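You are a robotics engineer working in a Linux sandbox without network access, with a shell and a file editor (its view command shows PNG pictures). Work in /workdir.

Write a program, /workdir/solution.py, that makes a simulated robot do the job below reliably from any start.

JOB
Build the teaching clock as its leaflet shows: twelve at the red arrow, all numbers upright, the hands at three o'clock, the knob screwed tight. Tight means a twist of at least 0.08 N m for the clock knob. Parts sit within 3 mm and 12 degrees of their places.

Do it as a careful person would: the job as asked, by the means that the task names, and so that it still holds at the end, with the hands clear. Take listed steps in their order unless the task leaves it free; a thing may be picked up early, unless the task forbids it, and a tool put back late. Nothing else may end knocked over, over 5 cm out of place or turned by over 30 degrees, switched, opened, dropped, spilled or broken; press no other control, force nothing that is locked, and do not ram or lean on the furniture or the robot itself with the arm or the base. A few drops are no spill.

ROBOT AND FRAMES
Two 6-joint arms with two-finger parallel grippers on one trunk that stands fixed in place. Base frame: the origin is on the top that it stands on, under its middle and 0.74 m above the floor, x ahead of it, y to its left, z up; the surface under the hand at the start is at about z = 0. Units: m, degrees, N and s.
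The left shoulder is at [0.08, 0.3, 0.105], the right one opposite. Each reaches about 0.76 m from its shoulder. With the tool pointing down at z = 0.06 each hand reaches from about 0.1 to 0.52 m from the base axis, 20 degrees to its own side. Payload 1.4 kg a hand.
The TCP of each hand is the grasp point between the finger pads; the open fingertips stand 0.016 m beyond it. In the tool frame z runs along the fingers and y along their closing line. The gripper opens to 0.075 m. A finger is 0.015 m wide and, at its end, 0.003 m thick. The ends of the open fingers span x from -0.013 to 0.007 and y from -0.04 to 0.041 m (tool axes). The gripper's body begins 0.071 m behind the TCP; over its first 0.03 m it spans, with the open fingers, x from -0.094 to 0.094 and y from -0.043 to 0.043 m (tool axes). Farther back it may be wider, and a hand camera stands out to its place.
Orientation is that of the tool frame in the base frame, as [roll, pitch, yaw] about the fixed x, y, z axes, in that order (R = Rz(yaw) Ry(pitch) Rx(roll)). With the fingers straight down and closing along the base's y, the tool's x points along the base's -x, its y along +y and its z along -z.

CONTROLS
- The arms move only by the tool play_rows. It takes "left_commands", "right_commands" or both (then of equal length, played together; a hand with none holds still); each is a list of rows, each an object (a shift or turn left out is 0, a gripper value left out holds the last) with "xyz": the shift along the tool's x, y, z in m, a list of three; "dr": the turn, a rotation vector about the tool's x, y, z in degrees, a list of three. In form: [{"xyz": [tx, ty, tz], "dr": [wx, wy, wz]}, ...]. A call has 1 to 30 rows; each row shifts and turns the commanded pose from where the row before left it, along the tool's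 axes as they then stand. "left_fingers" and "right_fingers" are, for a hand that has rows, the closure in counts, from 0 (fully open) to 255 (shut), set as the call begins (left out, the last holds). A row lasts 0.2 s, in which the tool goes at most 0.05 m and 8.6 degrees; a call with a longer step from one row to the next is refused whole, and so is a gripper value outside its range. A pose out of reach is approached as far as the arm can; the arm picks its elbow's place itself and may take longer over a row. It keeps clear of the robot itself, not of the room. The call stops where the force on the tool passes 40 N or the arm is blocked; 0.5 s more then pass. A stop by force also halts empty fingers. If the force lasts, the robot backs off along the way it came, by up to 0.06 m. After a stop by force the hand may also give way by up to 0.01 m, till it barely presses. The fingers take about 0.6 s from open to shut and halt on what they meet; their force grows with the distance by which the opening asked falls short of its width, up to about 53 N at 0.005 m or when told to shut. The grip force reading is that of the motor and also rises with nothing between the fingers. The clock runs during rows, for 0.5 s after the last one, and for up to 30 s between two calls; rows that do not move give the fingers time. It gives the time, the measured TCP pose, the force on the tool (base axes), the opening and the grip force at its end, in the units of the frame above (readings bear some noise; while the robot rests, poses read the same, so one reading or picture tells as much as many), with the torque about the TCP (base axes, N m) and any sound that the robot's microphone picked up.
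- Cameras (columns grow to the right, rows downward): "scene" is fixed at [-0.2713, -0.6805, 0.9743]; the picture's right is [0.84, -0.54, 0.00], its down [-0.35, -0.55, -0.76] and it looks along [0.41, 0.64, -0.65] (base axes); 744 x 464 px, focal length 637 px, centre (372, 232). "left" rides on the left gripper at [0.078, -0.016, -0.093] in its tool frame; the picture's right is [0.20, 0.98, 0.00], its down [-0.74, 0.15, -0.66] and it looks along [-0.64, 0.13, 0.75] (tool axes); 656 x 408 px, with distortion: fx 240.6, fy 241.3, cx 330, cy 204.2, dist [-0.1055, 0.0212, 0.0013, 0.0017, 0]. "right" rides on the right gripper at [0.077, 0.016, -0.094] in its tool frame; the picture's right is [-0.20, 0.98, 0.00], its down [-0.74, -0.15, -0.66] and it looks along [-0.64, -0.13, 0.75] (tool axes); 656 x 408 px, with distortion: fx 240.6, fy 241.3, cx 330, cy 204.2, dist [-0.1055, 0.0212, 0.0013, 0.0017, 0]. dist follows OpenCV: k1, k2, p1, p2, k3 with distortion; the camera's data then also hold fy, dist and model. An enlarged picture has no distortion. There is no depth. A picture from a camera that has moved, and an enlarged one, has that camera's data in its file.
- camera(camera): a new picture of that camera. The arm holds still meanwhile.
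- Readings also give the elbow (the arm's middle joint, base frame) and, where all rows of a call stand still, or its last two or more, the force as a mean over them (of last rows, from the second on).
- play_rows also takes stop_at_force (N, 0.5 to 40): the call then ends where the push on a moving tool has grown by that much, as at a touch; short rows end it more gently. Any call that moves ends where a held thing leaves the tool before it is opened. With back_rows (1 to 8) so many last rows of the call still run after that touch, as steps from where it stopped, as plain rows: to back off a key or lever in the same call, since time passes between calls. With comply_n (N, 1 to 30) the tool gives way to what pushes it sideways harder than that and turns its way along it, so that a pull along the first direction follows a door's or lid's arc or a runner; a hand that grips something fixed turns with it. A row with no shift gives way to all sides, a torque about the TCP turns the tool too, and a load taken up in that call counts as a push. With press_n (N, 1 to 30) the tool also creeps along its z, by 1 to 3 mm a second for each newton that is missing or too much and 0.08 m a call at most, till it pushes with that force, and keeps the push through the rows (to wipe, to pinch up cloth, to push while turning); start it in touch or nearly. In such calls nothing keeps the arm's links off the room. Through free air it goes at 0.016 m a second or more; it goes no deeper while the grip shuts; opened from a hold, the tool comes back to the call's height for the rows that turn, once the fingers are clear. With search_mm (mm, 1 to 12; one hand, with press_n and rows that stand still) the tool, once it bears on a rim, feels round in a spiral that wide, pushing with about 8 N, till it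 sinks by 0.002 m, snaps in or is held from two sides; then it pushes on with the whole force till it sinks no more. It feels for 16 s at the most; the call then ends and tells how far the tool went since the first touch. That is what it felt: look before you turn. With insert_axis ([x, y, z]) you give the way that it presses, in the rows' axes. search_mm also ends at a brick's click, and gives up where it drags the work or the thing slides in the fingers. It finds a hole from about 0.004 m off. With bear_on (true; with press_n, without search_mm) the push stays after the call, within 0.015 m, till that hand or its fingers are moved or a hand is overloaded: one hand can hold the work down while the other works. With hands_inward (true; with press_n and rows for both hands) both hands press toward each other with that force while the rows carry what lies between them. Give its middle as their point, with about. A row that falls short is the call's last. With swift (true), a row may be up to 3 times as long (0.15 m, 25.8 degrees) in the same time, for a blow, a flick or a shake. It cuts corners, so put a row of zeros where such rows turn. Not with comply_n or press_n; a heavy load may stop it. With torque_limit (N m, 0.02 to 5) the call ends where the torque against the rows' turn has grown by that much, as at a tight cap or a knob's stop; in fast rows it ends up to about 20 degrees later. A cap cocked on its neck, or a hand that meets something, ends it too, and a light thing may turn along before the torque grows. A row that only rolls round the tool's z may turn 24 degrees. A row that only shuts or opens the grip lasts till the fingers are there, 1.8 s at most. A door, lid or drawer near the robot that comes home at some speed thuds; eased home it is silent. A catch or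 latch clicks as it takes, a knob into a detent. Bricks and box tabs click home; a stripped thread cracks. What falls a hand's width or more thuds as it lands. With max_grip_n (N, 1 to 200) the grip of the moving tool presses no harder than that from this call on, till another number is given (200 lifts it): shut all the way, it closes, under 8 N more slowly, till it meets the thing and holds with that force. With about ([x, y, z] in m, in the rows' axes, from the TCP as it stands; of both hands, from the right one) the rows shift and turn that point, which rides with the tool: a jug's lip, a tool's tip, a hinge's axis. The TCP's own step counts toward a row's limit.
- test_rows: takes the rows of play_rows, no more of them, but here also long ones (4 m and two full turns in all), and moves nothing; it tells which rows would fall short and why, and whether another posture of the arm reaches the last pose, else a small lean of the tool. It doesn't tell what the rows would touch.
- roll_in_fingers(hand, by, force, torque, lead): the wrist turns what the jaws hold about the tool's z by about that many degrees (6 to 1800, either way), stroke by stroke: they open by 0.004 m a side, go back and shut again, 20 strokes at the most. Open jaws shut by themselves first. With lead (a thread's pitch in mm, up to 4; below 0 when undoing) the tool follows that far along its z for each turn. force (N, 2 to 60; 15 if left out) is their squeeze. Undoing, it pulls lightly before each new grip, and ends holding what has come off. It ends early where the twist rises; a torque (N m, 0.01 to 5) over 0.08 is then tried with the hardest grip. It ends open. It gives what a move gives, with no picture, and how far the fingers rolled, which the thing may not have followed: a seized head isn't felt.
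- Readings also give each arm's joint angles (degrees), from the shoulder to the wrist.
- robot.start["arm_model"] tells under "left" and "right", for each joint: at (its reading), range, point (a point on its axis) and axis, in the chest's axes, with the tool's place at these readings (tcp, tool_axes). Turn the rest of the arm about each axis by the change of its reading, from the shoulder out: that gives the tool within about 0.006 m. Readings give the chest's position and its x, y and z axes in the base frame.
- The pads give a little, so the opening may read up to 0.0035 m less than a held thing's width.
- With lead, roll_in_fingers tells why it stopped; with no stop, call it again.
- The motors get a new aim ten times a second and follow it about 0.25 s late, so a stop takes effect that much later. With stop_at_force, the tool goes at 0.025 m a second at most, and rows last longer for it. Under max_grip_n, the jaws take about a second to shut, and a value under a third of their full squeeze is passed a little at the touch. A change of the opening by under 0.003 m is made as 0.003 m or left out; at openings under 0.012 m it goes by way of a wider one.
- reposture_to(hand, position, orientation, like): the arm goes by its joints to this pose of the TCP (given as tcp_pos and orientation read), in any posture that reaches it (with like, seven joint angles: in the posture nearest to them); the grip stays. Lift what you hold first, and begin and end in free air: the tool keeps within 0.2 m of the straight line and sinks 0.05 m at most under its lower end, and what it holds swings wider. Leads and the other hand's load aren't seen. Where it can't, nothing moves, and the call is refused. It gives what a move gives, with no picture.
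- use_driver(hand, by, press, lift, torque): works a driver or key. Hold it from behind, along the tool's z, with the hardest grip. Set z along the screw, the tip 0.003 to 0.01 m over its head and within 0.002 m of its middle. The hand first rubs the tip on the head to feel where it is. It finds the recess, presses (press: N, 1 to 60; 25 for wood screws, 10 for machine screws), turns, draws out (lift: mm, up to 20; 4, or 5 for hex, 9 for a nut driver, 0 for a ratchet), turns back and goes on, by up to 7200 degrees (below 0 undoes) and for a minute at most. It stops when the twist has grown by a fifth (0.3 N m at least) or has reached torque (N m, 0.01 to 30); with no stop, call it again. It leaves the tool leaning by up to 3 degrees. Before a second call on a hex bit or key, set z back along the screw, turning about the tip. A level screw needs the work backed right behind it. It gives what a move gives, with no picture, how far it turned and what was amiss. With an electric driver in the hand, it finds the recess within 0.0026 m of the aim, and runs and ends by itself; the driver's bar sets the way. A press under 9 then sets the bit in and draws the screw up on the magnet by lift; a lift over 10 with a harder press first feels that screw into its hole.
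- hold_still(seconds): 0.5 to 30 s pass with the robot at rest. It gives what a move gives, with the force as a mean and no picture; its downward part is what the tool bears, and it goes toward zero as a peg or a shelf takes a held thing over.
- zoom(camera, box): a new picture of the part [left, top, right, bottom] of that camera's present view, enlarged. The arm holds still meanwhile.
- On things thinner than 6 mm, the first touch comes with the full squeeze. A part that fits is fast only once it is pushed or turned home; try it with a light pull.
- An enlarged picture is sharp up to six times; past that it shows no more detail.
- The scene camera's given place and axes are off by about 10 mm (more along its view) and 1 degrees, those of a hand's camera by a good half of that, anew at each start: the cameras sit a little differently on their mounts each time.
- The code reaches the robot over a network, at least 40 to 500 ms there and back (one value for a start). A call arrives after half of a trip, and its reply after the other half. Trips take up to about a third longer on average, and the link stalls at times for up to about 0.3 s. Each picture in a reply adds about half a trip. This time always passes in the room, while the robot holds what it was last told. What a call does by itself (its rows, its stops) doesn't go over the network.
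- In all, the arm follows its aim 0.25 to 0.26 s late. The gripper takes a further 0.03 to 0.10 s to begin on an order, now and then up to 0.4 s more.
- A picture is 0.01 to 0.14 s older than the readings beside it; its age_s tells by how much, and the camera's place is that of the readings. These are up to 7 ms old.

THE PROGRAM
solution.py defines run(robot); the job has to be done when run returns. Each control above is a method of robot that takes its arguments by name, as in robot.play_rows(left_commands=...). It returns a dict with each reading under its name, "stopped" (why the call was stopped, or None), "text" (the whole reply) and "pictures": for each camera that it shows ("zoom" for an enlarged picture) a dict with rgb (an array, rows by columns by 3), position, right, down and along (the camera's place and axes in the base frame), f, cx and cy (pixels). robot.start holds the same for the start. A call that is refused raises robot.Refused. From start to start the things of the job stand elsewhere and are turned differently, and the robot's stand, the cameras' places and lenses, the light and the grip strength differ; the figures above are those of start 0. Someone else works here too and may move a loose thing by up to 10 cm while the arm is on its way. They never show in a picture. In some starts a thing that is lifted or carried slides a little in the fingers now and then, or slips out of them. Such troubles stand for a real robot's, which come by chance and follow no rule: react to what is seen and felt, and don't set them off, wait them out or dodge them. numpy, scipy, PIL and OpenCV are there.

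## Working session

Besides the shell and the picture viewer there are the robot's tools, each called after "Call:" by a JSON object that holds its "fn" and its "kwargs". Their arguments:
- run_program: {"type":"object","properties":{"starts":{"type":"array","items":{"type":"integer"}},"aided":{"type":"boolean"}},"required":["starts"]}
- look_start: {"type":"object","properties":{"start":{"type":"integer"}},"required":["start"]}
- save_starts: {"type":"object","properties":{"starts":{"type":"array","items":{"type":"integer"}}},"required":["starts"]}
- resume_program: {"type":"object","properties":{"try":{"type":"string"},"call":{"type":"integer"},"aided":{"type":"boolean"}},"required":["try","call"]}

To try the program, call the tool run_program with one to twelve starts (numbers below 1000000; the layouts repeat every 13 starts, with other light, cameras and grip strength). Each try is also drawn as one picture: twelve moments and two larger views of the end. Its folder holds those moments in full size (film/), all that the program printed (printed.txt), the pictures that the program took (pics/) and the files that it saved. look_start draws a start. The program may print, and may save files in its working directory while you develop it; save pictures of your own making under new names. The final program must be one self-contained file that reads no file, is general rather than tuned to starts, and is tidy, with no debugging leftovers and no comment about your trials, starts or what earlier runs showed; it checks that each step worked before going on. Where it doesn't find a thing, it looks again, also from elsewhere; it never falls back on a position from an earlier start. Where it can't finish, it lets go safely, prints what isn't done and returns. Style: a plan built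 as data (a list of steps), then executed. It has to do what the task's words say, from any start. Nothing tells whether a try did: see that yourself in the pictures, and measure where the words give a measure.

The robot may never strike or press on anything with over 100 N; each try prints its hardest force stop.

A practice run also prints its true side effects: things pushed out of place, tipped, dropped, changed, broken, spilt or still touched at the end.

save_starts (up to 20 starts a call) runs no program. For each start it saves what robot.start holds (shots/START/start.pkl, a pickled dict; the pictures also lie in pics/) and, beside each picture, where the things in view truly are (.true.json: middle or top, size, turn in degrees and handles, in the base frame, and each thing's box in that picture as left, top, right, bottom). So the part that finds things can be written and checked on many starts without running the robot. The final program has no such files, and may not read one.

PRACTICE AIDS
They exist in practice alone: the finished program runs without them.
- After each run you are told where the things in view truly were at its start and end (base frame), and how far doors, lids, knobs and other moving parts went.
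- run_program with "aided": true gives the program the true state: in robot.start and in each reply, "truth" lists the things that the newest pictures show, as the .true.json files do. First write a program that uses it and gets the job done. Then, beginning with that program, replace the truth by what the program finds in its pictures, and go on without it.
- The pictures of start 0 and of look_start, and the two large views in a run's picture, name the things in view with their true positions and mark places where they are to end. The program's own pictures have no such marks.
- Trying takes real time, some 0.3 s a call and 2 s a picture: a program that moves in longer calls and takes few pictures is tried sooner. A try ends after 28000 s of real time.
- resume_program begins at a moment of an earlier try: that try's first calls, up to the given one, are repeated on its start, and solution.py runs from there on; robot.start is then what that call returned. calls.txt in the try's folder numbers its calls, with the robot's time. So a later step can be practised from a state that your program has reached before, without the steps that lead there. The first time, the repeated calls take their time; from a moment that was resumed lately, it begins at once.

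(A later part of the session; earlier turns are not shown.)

```bash
cd /workdir; cat src/85_skills.py
```

```text
# ---------------------------------------------------------------------------
# Handling the parts
# ---------------------------------------------------------------------------

HARDEST_GRIP = 200
RELAY_COST, RAKE_COST, AWKWARD = 2.2, 4.0, 8.0
PUSH_LENGTH, PUSH_GAP = 0.05, 0.014
RAKE_LEAN = 42 * RAD


class Stroke(NamedTuple):
    cost: float
    pose: np.ndarray  # of the tool, behind the part
    direction: np.ndarray
    aside: float  # how far along the part's length it is pushed


class Handler(Surveyor):
    def grip_costs(self, hand, shape, T, grips, play):
        """How awkward each grip is on the part at T, with the fingers that much wider than the part."""
        poses = T[..., None, :, :] @ np.array([grip.pose for grip in grips])
        widths = np.round([grip.width for grip in grips], 3)
        cost = np.zeros(poses.shape[:-2]) + [grip.cost for grip in grips]
        for width in set(widths):
            space = self.space(hand, width + play, [shape])
            cost[..., widths == width] += posture_cost(space, poses[..., widths == width, :, :], self.shunned)
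        return cost

    def seat_costs(self, hand, shape, grips):
        cost = self.grip_costs(hand, shape, self.board @ shape.seat, grips, RELEASE_PLAY)
        return np.resize(cost.reshape(-1, len(LEANS)).min(0), len(cost)) if shape is KNOB else cost

    def is_awkward(self, shape):
        """Finds the part, and tells whether it lies where it is hard to grip."""
        self.search([shape], 7)
        if shape not in self.loose:
            raise Trouble(f"the {shape.name} is not found")
        T = levelled(self.loose[shape])
        grips = grips_of(shape, T)
        return not grips or all(self.grip_costs(hand, shape, T, grips, GRIP_PLAY).min() + len(self.shunned) > AWKWARD
                                for hand in self.hands)

    def bring_near(self, shape, rakes=POINTERS):
        """Moves a part that is hard to grip to a better place, with the fingers or with one of the rakes."""
        for number in range(10):
            if shape in self.seated or not self.is_awkward(shape):
                return
            if number == 0:
                self.inspect(shape)
                continue
            slides = self.slides(shape)
            tools = [(rake, inv(grip_at(np.zeros(2), np.pi / 2, RAKE_LEAN, 0.001)))
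                     for rake in rakes if rake is not shape and rake in self.loose and not self.is_awkward(rake)]
            options = [(stroke.cost + RAKE_COST * bool(tool), hand, tool, stroke) for hand in self.hands
                       for tool in [None, *tools] for stroke in self.strokes(hand, shape, slides, tool)]
            if not options:
                return
            _, hand, tool, stroke = min(options, key=lambda option: option[0])
            if tool:
                self.rake(hand, shape, tool[0])
            else:
                self.push(hand, shape, stroke)

    def rake(self, hand, shape, rake):
        """Takes a clock hand by its hub, draws the part nearer with its blade, and puts it down again."""
        self.fetch(rake, lambda taker, _, grips: np.where(rake_grips(grips) & (taker is hand), 0, np.inf))
        for _ in range(6):
            strokes = self.is_awkward(shape) and list(self.strokes(hand, shape, self.slides(shape), hand.load))
            if not strokes:
                break
            self.push(hand, shape, min(strokes, key=lambda stroke: stroke.cost))
        self.put_down(hand)

    def fetch(self, shape, use_costs=None):
        """Takes the part in a grip that suits its use, which is to be seated unless told; gives the hand."""
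        relayed = False
        for _ in range(10):
            self.bring_near(shape, [] if use_costs else POINTERS)
            if shape not in self.loose:
                continue
            T = levelled(self.loose[shape])
            grips = grips_of(shape, T)
            choices = [(hand, grip) for hand in self.hands for grip in grips]
            take = use = np.full(max(len(choices), 1), np.inf)
            if grips:
                take = np.concatenate([self.grip_costs(hand, shape, T, grips, GRIP_PLAY) for hand in self.hands])
            if grips and is_upright(T):
                use = np.concatenate([(use_costs or self.seat_costs)(hand, shape, grips) for hand in self.hands])
            if np.isinf(take.min()):
                raise Trouble(f"the {shape.name} is out of reach")
            if (take + use).min() < take.min() + use.min() + (20 if relayed else RELAY_COST + 4 * bool(use_costs)):
                hand, grip = choices[(take + use).argmin()]
                if self.pick(hand, shape, grip):
                    return hand
            else:
                use = np.concatenate([righting_costs(hand, shape, grips) for hand in self.hands])
                hand, grip = choices[(take + use).argmin()]
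                if self.pick(hand, shape, grip):
                    self.put_down(hand, use_costs)
                    relayed = True
                    if not is_upright(T):
                        self.inspect(shape)
        raise Trouble(f"the {shape.name} can't be taken")

    def inspect(self, shape):
        """Looks at a part and at what is round it from near by."""
        points = cube(apply(self.loose[shape], shape.middle), shape.radius + 0.04)
        hand = self.watch(points, 0.2)
        self.look(hand)
        self.see_part(self.snap(hand, points), shape)

    def sight_part(self, hand, shape, margin):
        """Looks at a loose part from over it; tells whether it lies about as was thought."""
        before = self.loose[shape]
        view = self.snap(hand, cube(apply(before, shape.middle), shape.radius + margin))
        if not self.see_part(view, shape):
            return False
        if margin > 0.02:
            self.identify(view, [colour for colour in BLOCK_COLOURS[:6] if colour != shape.colour], enlarge=False)
        if shape is KNOB:
            self.loose[shape] = flat(*self.loose[shape][:2, 3], yaw_of(before), self.loose[shape][2, 3])
        change = step_of(inv(before) @ self.loose[shape])
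        return norm(change[:3]) < 0.025 and norm(change[3:]) < 20 * RAD

    def pick(self, hand, shape, grip):
        """Takes the part up; tells whether it was there to be taken in that way."""
        def goal():
            return levelled(self.loose[shape]) @ grip.pose

        top = apply(self.loose[shape], shape.corners)[:, 2].max()
        hover = shifted(goal(), dz=max(HOVER, top + 0.02 - goal()[2, 3] + FINGER_END))
        self.go(hand, hand.solve(hover), min(grip.width + 0.03, FULL_OPENING), hand.solve(goal()))
        hand.wait(4)
        if not self.sight_part(hand, shape, 0.035):
            return False
        if not np.isfinite(self.grip_costs(hand, shape, levelled(self.loose[shape]), [grip], GRIP_PLAY)[0]):
            return False
        self.shunned.append((hand.name, hand.solve(goal())))
        hand.reach(shifted(goal(), dz=top + 0.008 - goal()[2, 3] + FINGER_END), 0.003, opening=grip.width + GRIP_PLAY)
        if not self.sight_part(hand, shape, 0.01):
            hand.rise(0.015)
            return False
        hand.reach(goal(), 0.002, pace=0.2)
        hand.wait(4, opening=0.0, max_grip_n=HARDEST_GRIP)
        if abs(hand.opening - grip.width + 0.001) > 0.004:
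            raise Trouble(f"the fingers missed the {shape.name}")
        self.shunned.pop()
        lifted = shifted(goal(), dz=HOVER)
        held = inv(hand.pose) @ self.loose.pop(shape)
        hand.load = shape, shifted(held, dy=-apply(held, shape.middle * (shape in BLOCKS))[1])
        view = self.snap(hand, cube(apply(hand.pose @ held, shape.middle), shape.radius + 0.008))
        self.see_load(view, hand, fresh=True)
        hand.reach(lifted, 0.005)
        return True

    def elbow_room(self, shape, points):
        """How far the part would be from everything else, with its middle at these points of the table."""
        spheres = lift(lift(points, 0.0), shape.radius)
        sides = [solid[1:][np.arange(FACES + 1) % FACES] for solid in self.solids([shape])]
        return np.min([solid_gaps(spheres, sides), self.room.gaps(spheres), gaps(spheres, FEET_BALLS)], 0)

    def free_spots(self, shape):
        """Places on the table, well within its edges, where there is room for the part and the fingers."""
        points = MAP[::3, ::3][(self.room.inland & (norm(MAP - self.board[:2, 3]) < 0.38))[::3, ::3]]
        return points[self.elbow_room(shape, points) > 0.025]

    def retake_costs(self, shape, poses, use_costs):
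        """How awkward it would be to take the part from these poses in one of the best grips for its use."""
        grips = grips_of(shape, poses[0])
        cost = np.full(len(poses), 60.0)
        for hand in self.hands:
            use = use_costs(hand, shape, grips)
            for k in np.argsort(use)[:3 if is_upright(poses[0]) else np.sum(use < use.min() + 6)]:
                space = self.space(hand, grips[k].width + GRIP_PLAY)
                cost = np.minimum(cost, use[k] + posture_cost(space, poses @ grips[k].pose))
        return cost

    def put_down(self, hand, use_costs=None):
        """Sets the held part on the table, as upright as can be, where it is easy to take again."""
        shape, held = hand.load
        self.see_load(self.snap(hand, cube(apply(hand.pose @ held, shape.middle), shape.radius + 0.02)), hand)
        held = hand.load[1]
        spots = self.free_spots(shape)
        places = np.array([flat(*spot, yaw) for spot in spots for yaw in np.arange(12) * 30 * RAD]).reshape(-1, 4, 4)
        for lean in LEANS[np.argsort(lean_costs(shape, held))]:
            rest = tool_pose(np.zeros(3), 0.0, lean) @ held
            rest = shifted(rest, *-apply(rest, shape.middle)[:2], -apply(rest, shape.corners)[:, 2].min())
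            space = self.space(hand, hand.opening + GRIP_PLAY)
            cost = posture_cost(space, places @ rest @ inv(held), self.shunned)
            cost += 2 * norm(places[:, :2, 3] - hand.pose[:2, 3])
            best = np.argsort(cost)[:min(np.isfinite(cost).sum(), 400)]
            if len(best):
                break
        else:
            raise Trouble(f"there is no place to put the {shape.name} down")
        final = settled(shape, rest)
        use_costs = (use_costs or self.seat_costs) if is_upright(final) else righting_costs
        place = places[best[(cost[best] + self.retake_costs(shape, places[best] @ final, use_costs)).argmin()]]
        goal = shifted(place @ rest @ inv(held), dz=0.001)
        self.go(hand, hand.solve(shifted(goal, dz=HOVER)), onward=hand.solve(goal))
        hand.glide([goal], 0.15, stop_at_force=TOUCH)
        self.let_go(hand)
        self.note(shape, place @ final)

    def let_go(self, hand):
        hand.wait(3, opening=hand.opening + RELEASE_PLAY)
        hand.load = None
        hand.rise(HOVER)

    def slides(self, shape):
        """Directions in which the part can slide over free table to where it can be gripped, with their costs."""
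        T = levelled(self.loose[shape])
        directions, lengths = lift(heading(np.arange(24) * 15 * RAD), 0.0), np.arange(31) * 0.01
        shifts = lengths[:, None, None] * directions
        places = (apply(T, shape.middle) + shifts)[..., :2]
        room = self.elbow_room(shape, places)
        good = (np.minimum.accumulate(room) > np.minimum(room[0], 0.005) - 0.003) & self.room.inland[cell_of(places)]
        good &= ((np.arange(len(lengths)) % 4 == 0) & (lengths > 0))[:, None]
        grips = grips_of(shape, T)
        if not grips:  # a clock hand on its edge falls flat when it is pushed across
            return [(direction, 0.0) for direction in directions[good[4] & (abs(directions @ T[:3, 2]) > 0.8)]]
        grips = grips[::5 if len(grips) > 100 else 1]
        cost = np.full(good.shape, np.inf)
        if good.any():
            take = [self.grip_costs(hand, shape, frame(p=shifts[good]) @ T, grips, GRIP_PLAY) for hand in self.hands]
            cost[good] = np.min(take, (0, 2)) + 25 * norm(shifts[good])
        return [(direction, least) for direction, least in zip(directions, cost.min(0)) if np.isfinite(least)]

    def behind(self, shape, direction, aside):
        """Where the pusher's end goes down to push the part in that direction, so far along its length."""
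        T = self.loose[shape]
        pieces = [apply(T, piece) for piece in shape.pieces]
        line = apply(T, shape.middle + (0, aside, 0)) - np.arange(0.08, 0, -0.001)[:, None] * direction
        line[:, 2] = max(np.vstack(pieces)[:, 2].max() - 0.014, T[2, 3] * is_upright(T) + 0.003)
        return line[np.argmax(solid_gaps(lift(line, PUSH_GAP), [standing_solid(piece) for piece in pieces]) < 0)]

    def strokes(self, hand, shape, slides, load):
        """The best ways for the hand, shut or with that rake, to push the part along each of the slides."""
        held, opening = ([load[0]], np.ptp(load[0].corners[:, 0])) if load else ([], 0.0)
        spaces = [self.space(hand, opening, held + pushed, load) for pushed in ([], [shape])]
        toward = -SIDES[hand.name] * hand.turret_toward(self.loose[shape][:3, 3])
        attitudes = pushing_poses(self.random, toward, load, 6000)
        for direction, slide_cost in sorted(slides, key=lambda slide: slide[1]):
            for aside in (0.0, 0.5 * shape.radius)[:1 + (shape in POINTERS)]:
                poses = frame(p=self.behind(shape, direction, aside)) @ attitudes
                q = hand.solve(poses)
                poses = poses[usable(q) & (q[:, 2] > MIN_BEND + 6 * RAD)][:150]
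                cost = posture_cost(spaces[0], poses, self.shunned) + 3 * (1 + poses[:, 2, 2]) + 150 * aside
                poses, cost = poses[np.isfinite(cost)], cost[np.isfinite(cost)]
                cost += posture_cost(spaces[1], frame(p=PUSH_LENGTH * direction) @ poses, self.shunned)
                if np.isfinite(cost).any():
                    yield Stroke(slide_cost + cost.min(), poses[cost.argmin()], direction, aside)

    def push(self, hand, shape, stroke):
        """Pushes the part a little way over the table, and looks where it has got to."""
        before, planned = self.loose[shape], self.behind(shape, stroke.direction, stroke.aside)
        hand.wait(3, opening=0.0)
        self.go(hand, hand.solve(shifted(stroke.pose, dz=HOVER)), onward=hand.solve(stroke.pose))
        self.shunned.append((hand.name, hand.solve(stroke.pose)))
        self.sight_part(hand, shape, 0.035)
        self.loose.setdefault(shape, before)
        start = shifted(stroke.pose, *self.behind(shape, stroke.direction, stroke.aside) - planned)
        if norm((start - stroke.pose)[:3, 3]) > 0.025:
            return
        hand.glide([shifted(start, dz=0.02), start], 0.1)
        hand.glide([shifted(start, *PUSH_LENGTH * stroke.direction)], 0.1)
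        eased = shifted(start, *(PUSH_LENGTH - 0.008) * stroke.direction)
        hand.glide([shifted(eased, dz=0.004), shifted(eased, dz=HOVER)], 0.2)
        self.loose[shape] = shifted(self.loose[shape], *(PUSH_LENGTH - PUSH_GAP + 0.004) * stroke.direction)
        self.shunned.clear()
        self.sight_part(hand, shape, 0.05)

    def recover(self):
        """Leaves both hands empty and up off the table."""
        for hand in self.hands:
            if hand.load:
                hand.wait(2)
                if hand.opening < 0.006:
                    self.lose(hand.load[0], hand.pose @ hand.load[1])
                    hand.load = None
            if hand.pose[2, 3] < FINGER_END + POST_TOP:
                if hand.load:
                    hand.rise(HOVER)
                else:
                    self.let_go(hand)
            if hand.load:
                self.put_down(hand)


# ---------------------------------------------------------------------------
# Building the clock
# ---------------------------------------------------------------------------

THREAD_PITCH, THREAD_LENGTH = 0.001, 0.003
KNOB_OPENING, LONGEST_STROKE = 0.036, 160 * RAD
KNOB_DRAG = 6 * RAD  # about so far the knob takes the minute hand along as it comes tight


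class Builder(Handler):
    def sight_seat(self, hand, sunk=0.0):
        """Looks at the held part and the board; gives the part's pose in the board's frame."""
        for _ in range(2):
            shape, held = hand.load
            view = self.snap(hand, cube((hand.pose @ held)[:3, 3], 0.065))
            if not self.see_load(view, hand, sunk) and (hand.opening < 0.006 or not sunk):
                raise Trouble(f"the {shape.name} is not seen in the fingers")
            fit = self.see_board(view) or self.see_board(self.look(hand))
            if fit:
                return inv(fit.pose) @ hand.grip @ hand.load[1]
        return None

    def carried_to(self, hand, now, aim):
        """The tool's pose that takes the held part from now to aim, both in the board's frame."""
        return self.board @ aim @ inv(now) @ inv(self.board) @ hand.pose

    def seating_trouble(self, hand, words):
        """Shuns the posture in which the held part was to be seated."""
        shape, held = hand.load
        self.shunned.append((hand.name, hand.solve(self.board @ shape.seat @ inv(held))))
        return Trouble(f"the {shape.name} {words}")

    def turned_seat(self, hand):
        """The held part's seat in the board's frame: the minute hand's set back, the knob's turned to suit the arm."""
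        shape, held = hand.load
        seats = np.array([shape.seat @ flat(0, 0, KNOB_DRAG if shape is MINUTE_HAND else 0)])
        if shape is KNOB:
            seats = np.array([shape.seat @ flat(0, 0, yaw, THREAD_LENGTH) for yaw in np.arange(24) * 15 * RAD])
        poses = self.board @ seats @ inv(held)
        cost = posture_cost(self.space(hand, hand.opening + 0.002), flat(0, 0, 0, 0.002) @ poses)
        if np.isinf(cost.min()):
            raise self.seating_trouble(hand, "can't be seated as it is held")
        return seats[(cost + abs(np.nan_to_num(hand.solve(poses)[:, 5]))).argmin()]

    def align(self, hand, mouth):
        """Brings the held part to just over the mouth of its seat, by eye; gives the seat and the tool's pose."""
        now = None
        for _ in range(8):
            seat = self.turned_seat(hand)
            aim = shifted(seat, dz=mouth + 0.005 - seat[2, 3])
            miss = step_of(inv(aim) @ (inv(self.board) @ hand.pose @ hand.load[1] if now is None else now))
            if norm(miss[:2]) > 0.012 or norm(miss[3:]) > 35 * RAD:
                over = self.board @ shifted(seat, dz=max(mouth + 0.015, POST_TOP + 0.009) - seat[2, 3])
                grip = inv(hand.load[1])
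                self.go(hand, hand.solve(over @ grip), onward=hand.solve(self.board @ aim @ grip))
            elif now is not None:
                if norm(miss[:2]) < 0.0025 and abs(miss[2]) < 0.003 and norm(miss[3:]) < 2 * RAD:
                    return seat, self.carried_to(hand, now, aim)
                hand.reach(self.carried_to(hand, now, aim), 0.003, pace=0.2)
            now = self.sight_seat(hand)
            if now is None:
                self.find_board()
        raise self.seating_trouble(hand, "does not come over its place")

    def insert(self, hand):
        """Lowers the held part into its seat; where it meets a rim, tries again a little to the side."""
        shape = hand.load[0]
        mouth, play = (BOARD_TOP, 0.003) if shape in BLOCKS else (POST_TOP, 0.006)
        for _ in range(3):
            seat, goal = self.align(hand, mouth)
            depth = mouth - seat[2, 3]
            hand.glide([shifted(goal, dz=-0.002), shifted(goal, dz=-depth - 0.0065)], 0.06, stop_at_force=TOUCH)
            for taps_left in range(4, -1, -1):
                self.calibration.loosen_board(0.002, RAD)
                now = self.sight_seat(hand, depth + 0.001 if shape in BLOCKS else 1e-4)
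                if now is None:
                    raise Trouble("the board is not seen")
                miss = step_of(inv(seat) @ now)
                if norm(miss[:2]) < play and miss[2] < 0.003 and (shape not in BLOCKS or norm(miss[3:]) < 4 * RAD):
                    return
                if not taps_left or norm(miss[:2]) > 0.006 or norm(miss[3:]) > 4 * RAD:
                    break
                aside = -(self.board @ seat)[:2, :2] @ miss[:2]
                hand.tap(lift(unit(aside) * np.clip(norm(aside), 0.0012, 0.003), -miss[2] - 0.002))
            hand.reach(goal, 0.003, pace=0.15)
        raise self.seating_trouble(hand, "does not go into its place")

    def seat(self, shape):
        if shape in self.seated:
            return
        hand = self.fetch(shape)
        self.insert(hand)
        self.let_go(hand)
        self.seated.append(shape)
        self.check([shape], hand)

    def check(self, shapes=None, hand=None):
        """Makes sure that the parts sit in their places; those that don't count as loose again."""
        found = self.sight_seated(list(self.seated) if shapes is None else shapes, hand)
        astray = [shape for shape, offset in found.items() if not is_home(shape, offset)]
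        for shape in astray:
            self.lose(shape, self.board @ shape.seat)
        if astray:
            raise Trouble("out of place: " + ", ".join(shape.name for shape in astray))
        return found

    def orbit(self, hand, start, angle, pace, drop=0.0, **options):
        """Turns the tool, from start in the board's frame, about the post; tells why it stopped, if it did."""
        shares = np.linspace(0, 1, int(abs(angle) / (3 * RAD)) + 2)
        q = hand.solve(np.array([self.board @ flat(0, 0, share * angle, -share * drop) @ start for share in shares]))
        if not (joint_margin(q) > 0).all():
            raise Trouble(f"the {hand.name} arm has no room to turn")
        return hand.play(rows_through(np.concatenate([[hand.aim], forward(hand.name, q)]), pace), **options)

    def plan_strokes(self):
        """The hand, its grip on the knob, and the first and last yaw of the longest clockwise stroke."""
        yaws = -np.arange(144) * 5 * RAD
        options = []
        for hand in self.hands:
            space = self.space(hand, KNOB_OPENING, [KNOB])
            for lean in LEANS:
                poses = np.array([self.board @ KNOB.seat @ flat(0, 0, yaw) @ knob_grip(lean) for yaw in yaws[:72]])
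                q, cost = hand.solve(poses), np.tile(posture_cost(space, poses, self.shunned), 2)
                smooth = np.tile(abs(q - np.roll(q, 1, 0)).max(1) < 0.4, 2) & (cost < 3.5)
                for first in np.flatnonzero(cost[:72] < 3.5):
                    count = np.argmin(np.append(smooth[first + 1:][:round(LONGEST_STROKE / (5 * RAD))], False))
                    merit = count - 4 * cost[first:first + count + 1].mean() - abs(lean) / (2 * RAD) - hand.parked
                    options += [(merit, hand, knob_grip(lean), yaws[first], yaws[first + count])] * int(count >= 6)
        if not options:
            raise Trouble("no hand can turn the knob")
        return max(options, key=lambda option: option[0])[1:]

    def tighten(self):
        """Screws the knob down, stroke by stroke, until it resists three times running and is at its seat."""
        def pose(yaw):
            return KNOB.seat @ flat(0, 0, yaw, THREAD_LENGTH / 2) @ grip

        self.seat(KNOB)
        hand, grip, first, last = self.plan_strokes()
        start = self.board @ pose(first)
        self.go(hand, hand.solve(shifted(start, dz=0.025)), KNOB_OPENING + 0.01, hand.solve(start))
        yaw, total, stalls, firm = first, 0.0, 0, False
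        while total < 4 * np.pi * THREAD_LENGTH / THREAD_PITCH and stalls < 3:
            self.calibration.loosen_board(0.001, RAD)
            self.sight_board(hand, cube(apply(self.board, (0, 0, 0.04)), 0.06))
            hand.reach(self.board @ pose(yaw), 0.002, pace=0.2, opening=KNOB_OPENING)
            hand.wait(6, opening=0.0, max_grip_n=20 if firm else 15)
            if hand.opening < KNOB.radius:
                raise Trouble("the knob is not between the fingers")
            stroke = max(last - yaw, -45 * RAD) if firm else last - yaw
            firm = bool(self.orbit(hand, pose(yaw), stroke, 0.25 if firm else 0.7, -stroke / (2 * np.pi) * THREAD_PITCH,
                                   torque_limit=0.15 if firm else 0.1))
            turned = -stroke - wrap(yaw_of(inv(self.board) @ hand.pose @ inv(grip)) - yaw - stroke)
            yaw, total = yaw - turned, total + abs(turned)
            stalls = stalls + 1 if firm and turned < 15 * RAD else 0
            hand.wait(3, opening=KNOB_OPENING)
            if stalls < 3 and yaw - last < min(40 * RAD, first - last - 5 * RAD):
                self.orbit(hand, pose(yaw), first - yaw, 1.0)
                yaw = first
        hand.rise(HOVER)
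        if self.check([KNOB], hand)[KNOB][2, 3] > THREAD_LENGTH / 2:
            raise Trouble("the knob does not come down")

    def turn_pointer(self, shape, angle):
        """Takes the blade loosely between the fingers and turns it about the post by that angle."""
        point = np.array([0, 0.7 * shape.length])
        lowest = 0.003 if shape is HOUR_HAND else 0.001
        grips = [Grip(grip_at(point, yaw, lean, lowest), 0.015, (lean / (22 * RAD)) ** 2)
                 for yaw in (np.pi / 2, -np.pi / 2) for lean in LEANS]
        now = shape.seat @ flat(0, 0, -angle)
        cost = [sum(self.grip_costs(hand, shape, self.board @ T, grips, play)
                    for T in (now, shape.seat) for play in (0, 0.014)) for hand in self.hands]
        side, k = np.unravel_index(np.argmin(cost), np.shape(cost))
        if np.isinf(cost[side][k]):
            raise Trouble(f"no hand can turn the {shape.name}")
        hand, start = self.hands[side], now @ grips[k].pose
        self.go(hand, hand.solve(shifted(self.board @ start, dz=HOVER)), 0.029, hand.solve(self.board @ start))
        self.sight_board(hand, cube(apply(self.board, (0, 0, 0.04)), 0.07))
        hand.reach(self.board @ start, 0.002, pace=0.2)
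        hand.wait(3, opening=0.015)
        self.orbit(hand, start, angle, 0.1)
        hand.wait(3, opening=0.029)
        hand.rise(HOVER)
        self.calibration.loosen_board(0.002, 3 * RAD)

    def set_pointers(self):
        """Turns the hands to three o'clock where the knob has dragged them along."""
        for _ in range(4):
            found = self.sight_seated(POINTERS)
            if not all(is_home(shape, found[shape]) for shape in POINTERS):
                raise Trouble("the clock's hands are not seen on the post")
            shape = max(POINTERS, key=lambda pointer: abs(yaw_of(found[pointer])))
            if abs(yaw_of(found[shape])) < 5 * RAD:
                return
            self.turn_pointer(shape, -yaw_of(found[shape]))
            self.tighten()
        raise Trouble("the clock's hands do not stay at three o'clock")

    def withdraw(self):
        for hand in self.hands:
            self.park(hand)
```

```bash
cd /workdir; cat src/90_plan.py src/70_grips.py src/34_parts.py src/20_kit.py
```

```text
# ---------------------------------------------------------------------------
# The plan
# ---------------------------------------------------------------------------

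PATIENCE = 500  # seconds after which a step is not begun anew


class Step(NamedTuple):
    title: str
    action: Callable
    arguments: tuple = ()
    needs: tuple = ()  # titles of steps that must have worked
    tries: int = 3


def seating(shape, needs):
    return Step(f"put the {shape.name} in its place", Builder.seat, (shape,), needs, tries=12)


def make_plan(builder):
    wake = Step("lift the arms", Builder.wake)
    board = Step("find the board", Builder.find_board, needs=(wake.title,))
    ready = (board.title,)
    cameras = [Step(f"set the {hand.name} camera by the board", Builder.calibrate, (hand,), ready)
               for hand in builder.hands]
    parts = Step("look for the parts", Builder.search, (SHAPES, 6), ready)
    blocks = [seating(shape, ready) for shape in BLOCKS]
    check = Step("check the blocks", Builder.check, needs=ready)
    gather = [Step(f"bring the {shape.name} within reach", Builder.bring_near, (shape,), ready)
              for shape in (MINUTE_HAND, KNOB)]
    hour = seating(HOUR_HAND, ready)
    minute = seating(MINUTE_HAND, (hour.title,))
    knob = seating(KNOB, (minute.title,))
    tight = Step("screw the knob tight", Builder.tighten, needs=(knob.title,))
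    time = Step("set the hands to three o'clock", Builder.set_pointers, needs=(tight.title,))
    clear = Step("take the hands clear", Builder.withdraw)
    return [wake, board, *cameras, parts, *blocks, check, *blocks, *gather, hour, minute, knob, tight, time, clear]


def attempt(builder, step):
    """Tries a step as often as it allows; gives what went wrong last, or None."""
    builder.shunned.clear()
    deadline = builder.clock + PATIENCE
    for _ in range(step.tries):
        try:
            builder.recover()
            step.action(builder, *step.arguments)
            return None
        except (Trouble, builder.robot.Refused, ValueError, cv2.error) as error:
            trouble = str(error)
        if builder.clock > deadline:
            break
    return trouble


def run(robot):
    builder = Builder(robot)
    troubles = {}
    for step in make_plan(builder):
        blocked = [title for title in step.needs if troubles[title]]
        troubles[step.title] = f"could not {blocked[0]}" if blocked else attempt(builder, step)
    for title, trouble in troubles.items():
        if trouble:
            print(f"Not done: {title} ({trouble})")


# ---------------------------------------------------------------------------
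# Ways to hold a part
# ---------------------------------------------------------------------------

PAD = np.array([-0.003, 0.0, 0.011])
TIP_CORNERS = np.array([(0.0032, 0, FINGER_END), (-0.0083, 0, FINGER_END), (-0.0285, 0, -0.01)])
LEANS = RAD * np.array([0, 10, -10, 20, -20, 28, -30, 35, 42, -42, 47, 51])
FLATTEST_PUSH = 78 * RAD
HOVER = 0.035
GRIP_PLAY, RELEASE_PLAY = 0.016, 0.007


class Grip:
    """A pose of the tool in a part's frame, the width that it closes on, and how much it is disliked."""

    def __init__(self, pose, width, cost):
        self.pose, self.width, self.cost = pose, width, cost


def is_upright(T):
    return tilt_of(T) < 20 * RAD


def levelled(T):
    return flat(T[0, 3], T[1, 3], yaw_of(T), T[2, 3]) if is_upright(T) else T


def closing_lines(shape):
    """Directions across the part along which the fingers can close, each with its cost."""
    outline = shape.outlines[0]
    if shape in POINTERS:
        return [(angle * RAD, abs(angle) / 20) for angle in (-8, 0, 8)]
    if shape.is_round:
        return [(angle * RAD, 0.0) for angle in range(0, 180, 15)]
    if len(outline) > 8:
        return [(np.pi / 2, 0.0), (0.0, 0.8)]
    return [(np.arctan2(y, x), 0.0) for x, y in edge_normals(outline)[:len(outline) // 2]]


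def grip_at(point, yaw, lean, lowest, pad=PAD):
    """The tool's pose with its pads over point and the fingers' ends at the height lowest."""
    T = tool_pose((0, 0, 0), yaw, lean)
    return shifted(T, *(point - apply(T, pad)[:2]), lowest - apply(T, TIP_CORNERS)[:, 2].min())


def knob_grip(lean):
    return grip_at(np.zeros(2), 0.0, lean, 0.0045, PAD * (0, 1, 1))


def grips_of(shape, T=np.eye(4)):
    """Ways to take a part that rests at T."""
    middle, heights = apply(T, shape.middle), apply(T, shape.corners)[:, 2]
    if not is_upright(T):
        point, lowest = middle[:2], heights.min() + max(np.ptp(heights) / 2 - 0.006, 0.001)
    else:
        point, lowest = T[:2, 3], T[2, 3] + (0.012 if shape in BLOCKS else 0.001)
    found = []
    for angle, cost in closing_lines(shape):
        x, y, z = T[:3, :2] @ heading(angle)
        width = np.ptp(shape.outlines[0] @ heading(angle))
        if abs(z) > 0.55:
            continue
        roll = frame(p=middle) @ nudge(np.arcsin(z) * unit(np.array([0, 0, 0, y, -x, 0]))) @ frame(p=-middle)
        for side in (np.pi / 2, -np.pi / 2):
            for lean in LEANS:
                if shape is KNOB and is_upright(T):
                    pose = flat(0, 0, angle + side) @ knob_grip(lean)
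                else:
                    pose = inv(T) @ roll @ grip_at(point, np.arctan2(y, x) + side, lean, lowest)
                found.append(Grip(pose, width, cost + (lean / (22 * RAD)) ** 2 + 4 * abs(z)))
    return found


def lean_costs(shape, held):
    """How far from upright the held part ends if it is let go with each lean of the tool, and how much it topples."""
    down = -(tool_pose(np.zeros(3), 0.0, LEANS) @ held)[:, 2, :3] @ shape.faces.T
    topple = np.arccos(np.minimum(down.max(1), 1))
    return 12 * (np.arccos(-shape.faces[down.argmax(1), 2]) + topple * (1 + (topple / (33 * RAD)) ** 4))


def righting_costs(hand, shape, grips):
    """How badly each grip suits setting the part down upright."""
    return np.array([lean_costs(shape, inv(grip.pose)).min() for grip in grips])


def shun_cost(hand, q, shunned):
    """A penalty for postures near those in which something went wrong."""
    return sum(4 * np.exp(-(norm(q - failed) / 0.2) ** 2) for side, failed in shunned
               if side == hand.name and np.isfinite(failed).all())


def rake_grips(grips):
    """Which of these grips on a clock hand leave its blade standing out beyond the fingers."""
    blades = np.array([grip.pose[1, :3] for grip in grips])
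    return (blades[:, 2] > 0.6) & (blades[:, 0] < 0) & (abs(blades[:, 1]) < 0.05)


def pushing_poses(random, toward, load, count):
    """Poses of the tool, most of them leaning toward that way, with the fingers' or the rake's end on the origin."""
    lean = FLATTEST_PUSH * random.uniform(0, 1, count) ** 0.7
    poses = tool_pose(np.zeros(3), toward + 0.5 * random.normal(size=count) ** 3, lean)
    poses = poses @ frame(turn(2, random.uniform(-np.pi, np.pi, count)))
    corners = np.vstack(finger_pieces(0.0)[:2])
    end, rest = corners[corners[:, 2] > 0], corners[corners[:, 2] < 0]
    if load:
        rake, held = load
        end, rest = (apply(held, rake.corners[part]) for part in (rake.corners[:, 1] > 0.02, rake.corners[:, 1] < 0.02))
    end, rest = (points @ np.swapaxes(poses[:, :3, :3], 1, 2) for points in (end, rest))
    poses[:, :3, 3] = -lift(end[..., :2].mean(1), end[..., 2].min(1))
    return poses[rest[..., 2].min(1) > end[..., 2].min(1) + (0.001 if load else 0.005)]


def posture_cost(space, poses, shunned=()):
    """How awkward it is to work at each of these tool poses from above; infinite where it can't be done."""
    q, above = space.hand.solve(poses), space.hand.solve(flat(0, 0, 0, HOVER) @ poses)
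    cost = np.full(q.shape[:-1], np.inf)
    good = usable(q) & usable(above) & (abs(q - above).max(-1) < 0.7)
    if good.any():
        q, above = q[good], above[good]
        gap = np.minimum(space.gaps(q, ignore_other=True), space.gaps(above, ignore_other=True))
        least, ample = np.array([0.006, 0.001, 0.0005, -0.004]), np.array([0.04, 0.025, 0.005, -0.002])
        tight = np.clip((ample - gap) / (ample - least), 0, None)
        cramped = np.clip(1 - np.minimum(joint_margin(q), joint_margin(above)) / (12 * RAD), 0, 1)
        stretched = np.clip((55 * RAD - above[:, 2]) / (25 * RAD), 0, 1.5)
        tried = shun_cost(space.hand, q, shunned)
        cost[good] = np.where((tight < 1).all(-1), tight ** 2 @ (4, 3, 2, 1) + cramped + stretched + tried, np.inf)
    return cost


# ---------------------------------------------------------------------------
# The parts, and how they are told apart and located in a picture
# ---------------------------------------------------------------------------

def beyond(points, outline):
    """How far the points lie outside a convex outline."""
    return ((points[..., None, :] - outline) * edge_normals(outline)).sum(-1).max(-1)


class Shape:
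    """A kind of part: upright convex prisms on z = 0, with a colour and a seat on the board."""

    clear_support = 0.75  # from this on, a held part is where it was in the fingers
    slide_margin = 0.15  # by this much another place in the fingers has to fit better
    numeral, ink = (), 1

    def __init__(self, name, colour, outlines, height, seat, rounding):
        self.name, self.colour, self.outlines, self.height = name, colour, outlines, height
        self.seat, self.rounding = seat, rounding
        self.pieces = [prism(o, 0, height) for o in outlines]
        self.corners = np.vstack(self.pieces)
        self.middle = (self.corners.min(0) + self.corners.max(0)) / 2
        self.radius = norm(self.corners - self.middle).max()
        self.is_round = np.ptp(norm(outlines[-1])) < 1e-6 and len(outlines[-1]) > 8
        self.faces = np.array([(0, 0, -1), (0, 0, 1)])  # that it can rest on
        rim = []
        for outline in outlines:
            points, normals = samples(outline, 0.0012, 0.0008)
            free = np.all([beyond(points, o) > 0.001 for o in outlines if o is not outline] + [points[:, 0] < 1], 0)
            rim.append(np.stack([points - rounding * normals, normals])[:, free])
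        self.rim, self.normals = np.concatenate(rim, 1)
        self.uprights = [corner for o in outlines if len(o) <= 6
                         for corner in zip(grown(o, -0.3 * rounding), np.roll(edge_normals(o), 1, 0), edge_normals(o))
                         if norm(corner[0]) > 0.012]

    def paint(self, colours):
        return likeness(tint(colours), self.colour)

    def model(self, eye, reach):
        """The edges that show from the eye; from below they are those of its mirror image, without the number."""
        if eye[2] > self.height / 2:
            return self.edges_from_above(eye, reach, self.numeral)
        every = self.edges_from_above(eye * (1, 1, -1) + (0, 0, self.height), reach, [])
        for edges in every:
            edges.points = edges.points * (1, 1, -1) + (0, 0, self.height)
        return every

    def edges_from_above(self, eye, reach, numeral):
        """From afar the outline of the paint; from near by every edge, as glare and shade spoil the colour."""
        def against_background(inner, outer):
            return (self.paint(inner) > 0.5) & (self.paint(outer) < 0.5)

        def painted(inner, outer):
            return (self.paint(inner) > 0.3) & (self.paint(outer) < 0.8)

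        def in_view(points):
            at_top = points[:, :2] + (eye - points)[:, :2] * (top - points[:, 2:]) / max(eye[2], 2 * top)
            return np.all([beyond(at_top, outline) > -r for outline in self.outlines], 0)

        r, top = self.rounding, self.height - self.rounding
        facing = (unit(eye - lift(self.rim, top))[:, :2] * self.normals).sum(1)
        overlook = unit(eye - (0, 0, top))[2]
        far, near = facing < 0, facing > 0.06
        foot = (facing > 0.2 * (reach < 0.003)) & in_view(lift(self.rim + r * self.normals, r))
        if reach >= 0.003:
            return [level_edges(self.rim[side], self.normals[side], z, self.paint, against_background, bulge=r)
                    for side, z in ((far, top), (foot, r))]
        face = np.clip(overlook / 0.3, 0, 1)
        edges = [
            level_edges(self.rim[far], self.normals[far], top, any_change,
                        bulge=r, weight=max(face, 0.01), blur=1.5e-4),
            level_edges(self.rim[foot], self.normals[foot], r, any_change, painted, bulge=r, blur=1.5e-4),
            level_edges(self.rim[near] + 0.7 * r * self.normals[near], self.normals[near], top + 0.7 * r,
                        any_change, weight=0.6 if self.numeral else 0.25, blur=3e-4),
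        ]
        for corner, before, after in self.uprights:
            points = lift(np.tile(corner, (int(self.height / 0.0012) - 2, 1)), 0.0)
            points[:, 2] = np.linspace(0.002, self.height - 0.002, len(points))
            shown = np.array([before, after]) @ unit(eye - points.mean(0))[:2]
            if shown.max() > 0.2 and abs(shown).min() > 0.03:
                points = points[in_view(points + lift(2 * r * unit(before + after), 0))]
                outward = np.tile(lift(unit(before + after), 0), (len(points), 1))
                upward = np.tile((0, 0, 1), (len(points), 1))
                edges.append(Edges(points, outward, upward, any_change, weight=0.5, blur=3e-4))
        if numeral and face > 0:
            points, normals = map(np.vstack, zip(*[samples(s, 0.001, 0.0003) for s in numeral]))
            edges.append(level_edges(points, normals, self.height + INK_RELIEF, lambda c: 2 * self.ink * brightness(c),
                                     weight=0.4 * face, blur=1.5e-4))
        return edges


class Block(Shape):
    """A block with a number on its top."""

    def __init__(self, number):
        outline, seat = OUTLINES[BLOCK_SHAPES[number - 1]], flat(*pocket_centre(number), 0, POCKET_FLOOR)
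        super().__init__(f"block {number}", BLOCK_COLOURS[number - 1], [outline], 0.025, seat, 0.0006)
        self.numeral = [np.array(stroke.split(), float).reshape(-1, 2) * 1e-4 for stroke in NUMERALS[number]]
        self.ink = -1 if self.colour == "yellow" else 1
        sides = edge_normals(outline) if len(outline) < 8 or self.is_round else np.array([(0, 1), (0, -1)])
        self.faces = np.vstack([self.faces, lift(sides, 0)])
        spins = [turn(2, spin * RAD) for spin in range(0, 360, 15)]
        spins = [R for R in spins if beyond(outline @ R[:2, :2], outline).max() < 1e-4]
        rolls = range(0, 360, 90 if abs(np.ptp(outline[:, 0]) - self.height) < 0.002 else 180)
        turns = frame([[turn(1, roll * RAD) @ R for R in spins] for roll in rolls])
        self.lookalikes = frame(p=self.middle) @ turns @ frame(p=-self.middle)  # poses that fill the same outline
        pitch, half = 0.0005, 21
        printed = np.zeros((2 * half + 1, 2 * half + 1), np.uint8)
        cv2.fillPoly(printed, [np.int32(16 * (stroke / pitch + half)) for stroke in self.numeral], 1, shift=4)
        grid = (np.stack(np.indices(printed.shape)[::-1], -1) - half) * pitch
        on_top = beyond(grid, outline) < -0.002
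        self.label = lift(grid[on_top], self.height + INK_RELIEF), cv2.GaussianBlur(np.float32(printed), (0, 0), 1.0)[on_top]


class Pointer(Shape):
    """A clock hand: a hub with a hole, and a blade whose tip shows best how it is tilted."""

    clear_support, slide_margin = 0.85, 0.07

    def __init__(self, name, colour, length, seat):
        half, shoulder = 0.0065, length - 0.0117
        blade = np.array([(half, 0), (half, shoulder), (0, length), (-half, shoulder), (-half, 0)])
        super().__init__(name, colour, [ellipse(0.0128, 0.0128), blade], 0.01, seat, 0.0002)
        self.length = length
        repeats = np.where(self.rim[:, 1] > shoulder, 3, 1)
        self.rim, self.normals = np.repeat(self.rim, repeats, 0), np.repeat(self.normals, repeats, 0)

    def paint(self, colours):
        """Its narrow sides are seen at a slant, and look paler than its face."""
        return likeness(1.8 * tint(colours), self.colour)

    def edges_from_above(self, eye, reach, numeral):
        edges = super().edges_from_above(eye, reach, numeral)
        if reach < 0.003 and unit(eye)[2] > 0.5:
            around, bore = heading(np.arange(24) * 15 * RAD), 0.0043
            bottom, top = 0.0008, self.height - 0.0008
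            lit = around[norm(bore * around + eye[:2] * (top - bottom) / eye[2]) < bore]
            edges += [level_edges(bore * around, around, top, any_change, weight=0.6, blur=2e-4),
                      level_edges(bore * lit, lit, bottom, any_change, blur=1.5e-4)]
        return edges


class Knob(Shape):
    """Pale and fluted, with a flat disc on top."""

    clear_support, slide_margin = 0.6, 0.25

    def model(self, eye, reach):
        around, top = heading(np.arange(48) * 7.5 * RAD), 0.0117
        body = np.vstack([prism(0.0131 * around, 0, 0.0128), lift(top * around, self.height)])
        outline = silhouette([body], eye, 0.0012)
        if reach >= 0.003:
            return [Edges(*outline, lambda c: 2 * brightness(c), lambda a, b: is_plain(a))]
        near = around[around @ unit(eye)[:2] > -0.2]
        return [Edges(*outline, any_change, lambda a, b: is_plain(a), blur=2.5e-4),
                level_edges(top * near, near, self.height, lambda c: 3 * brightness(c), weight=0.5, blur=1.5e-4)]


BLOCKS = [Block(number) for number in range(1, 13)]
HOUR_HAND = Pointer("hour hand", "red", 0.044, flat(0, 0, -np.pi / 2, DIAL_TOP))
MINUTE_HAND = Pointer("minute hand", "blue", 0.065, flat(0, 0, 0, DIAL_TOP + 0.01))
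KNOB = Knob("knob", "grey", [ellipse(0.0135, 0.0135)], 0.015, flat(0, 0, 0, DIAL_TOP + 0.021), 0.0005)
POINTERS = [HOUR_HAND, MINUTE_HAND]
SHAPES = BLOCKS + POINTERS + [KNOB]


# ---------------------------------------------------------------------------
# The kit, as its leaflet shows it. Twelve o'clock is +y in every part's frame.
# ---------------------------------------------------------------------------

BOARD_RADIUS, BOARD_TOP, BOARD_BEVEL = 0.1248, 0.018, 0.0012
DIAL_RADIUS, DIAL_TOP = 0.068, 0.0183
POCKET_RING, POCKET_FLOOR, POCKET_PLAY = 0.095, 0.009, 0.00065
POST_TOP = 0.049
INK_RELIEF = 0.0005
ARROW = np.array([(0.0, 0.0638), (-0.0108, 0.0421), (0.0108, 0.0421)])


def ellipse(a, b, count=48):
    return heading(np.arange(count) * 2 * np.pi / count) * (a, b)


def box(a, b):
    return np.array([(a, b), (-a, b), (-a, -b), (a, -b)])


def edge_normals(outline):
    along = unit(np.roll(outline, -1, 0) - outline)
    return along[:, ::-1] * (1, -1)


def grown(outline, by):
    """The anticlockwise polygon with every side moved outward."""
    after = edge_normals(outline)
    before = np.roll(after, 1, 0)
    return outline + by * (after + before) / (1 + (after * before).sum(1))[:, None]


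def samples(outline, spacing, inset=0.0):
    """Points spread along a closed polygon, with the outward normal at each."""
    ends = np.roll(outline, -1, 0)
    length = norm(ends - outline)
    total = np.concatenate([[0], np.cumsum(length)])
    count = max(int(total[-1] / spacing), 4)
    at = (np.arange(count) + 0.5) * total[-1] / count
    side = np.searchsorted(total, at) - 1
    run = at - total[side]
    keep = (length[side] < 4 * inset) | ((run > inset) & (run < length[side] - inset))
    points = outline[side] + (ends - outline)[side] * (run / length[side])[:, None]
    return points[keep], edge_normals(outline)[side][keep]


OUTLINES = {
    "diamond": ellipse(0.0175, 0.0215, 4),
    "circle": ellipse(0.0165, 0.0165),
    "square": box(0.0145, 0.0145),
    "oblong": box(0.012, 0.018),
    "hexagon": ellipse(0.018, 0.018, 6),
    "oval": ellipse(0.0195, 0.0135),
}
BLOCK_SHAPES = ["diamond", "circle", "square", "oblong", "hexagon", "oval",
                "circle", "diamond", "oblong", "hexagon", "oval", "square"]
BLOCK_COLOURS = ["red", "orange", "yellow", "green", "blue", "purple"] * 2


def pocket_centre(number):
    return POCKET_RING * heading(np.pi / 2 - number * np.pi / 6)
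```

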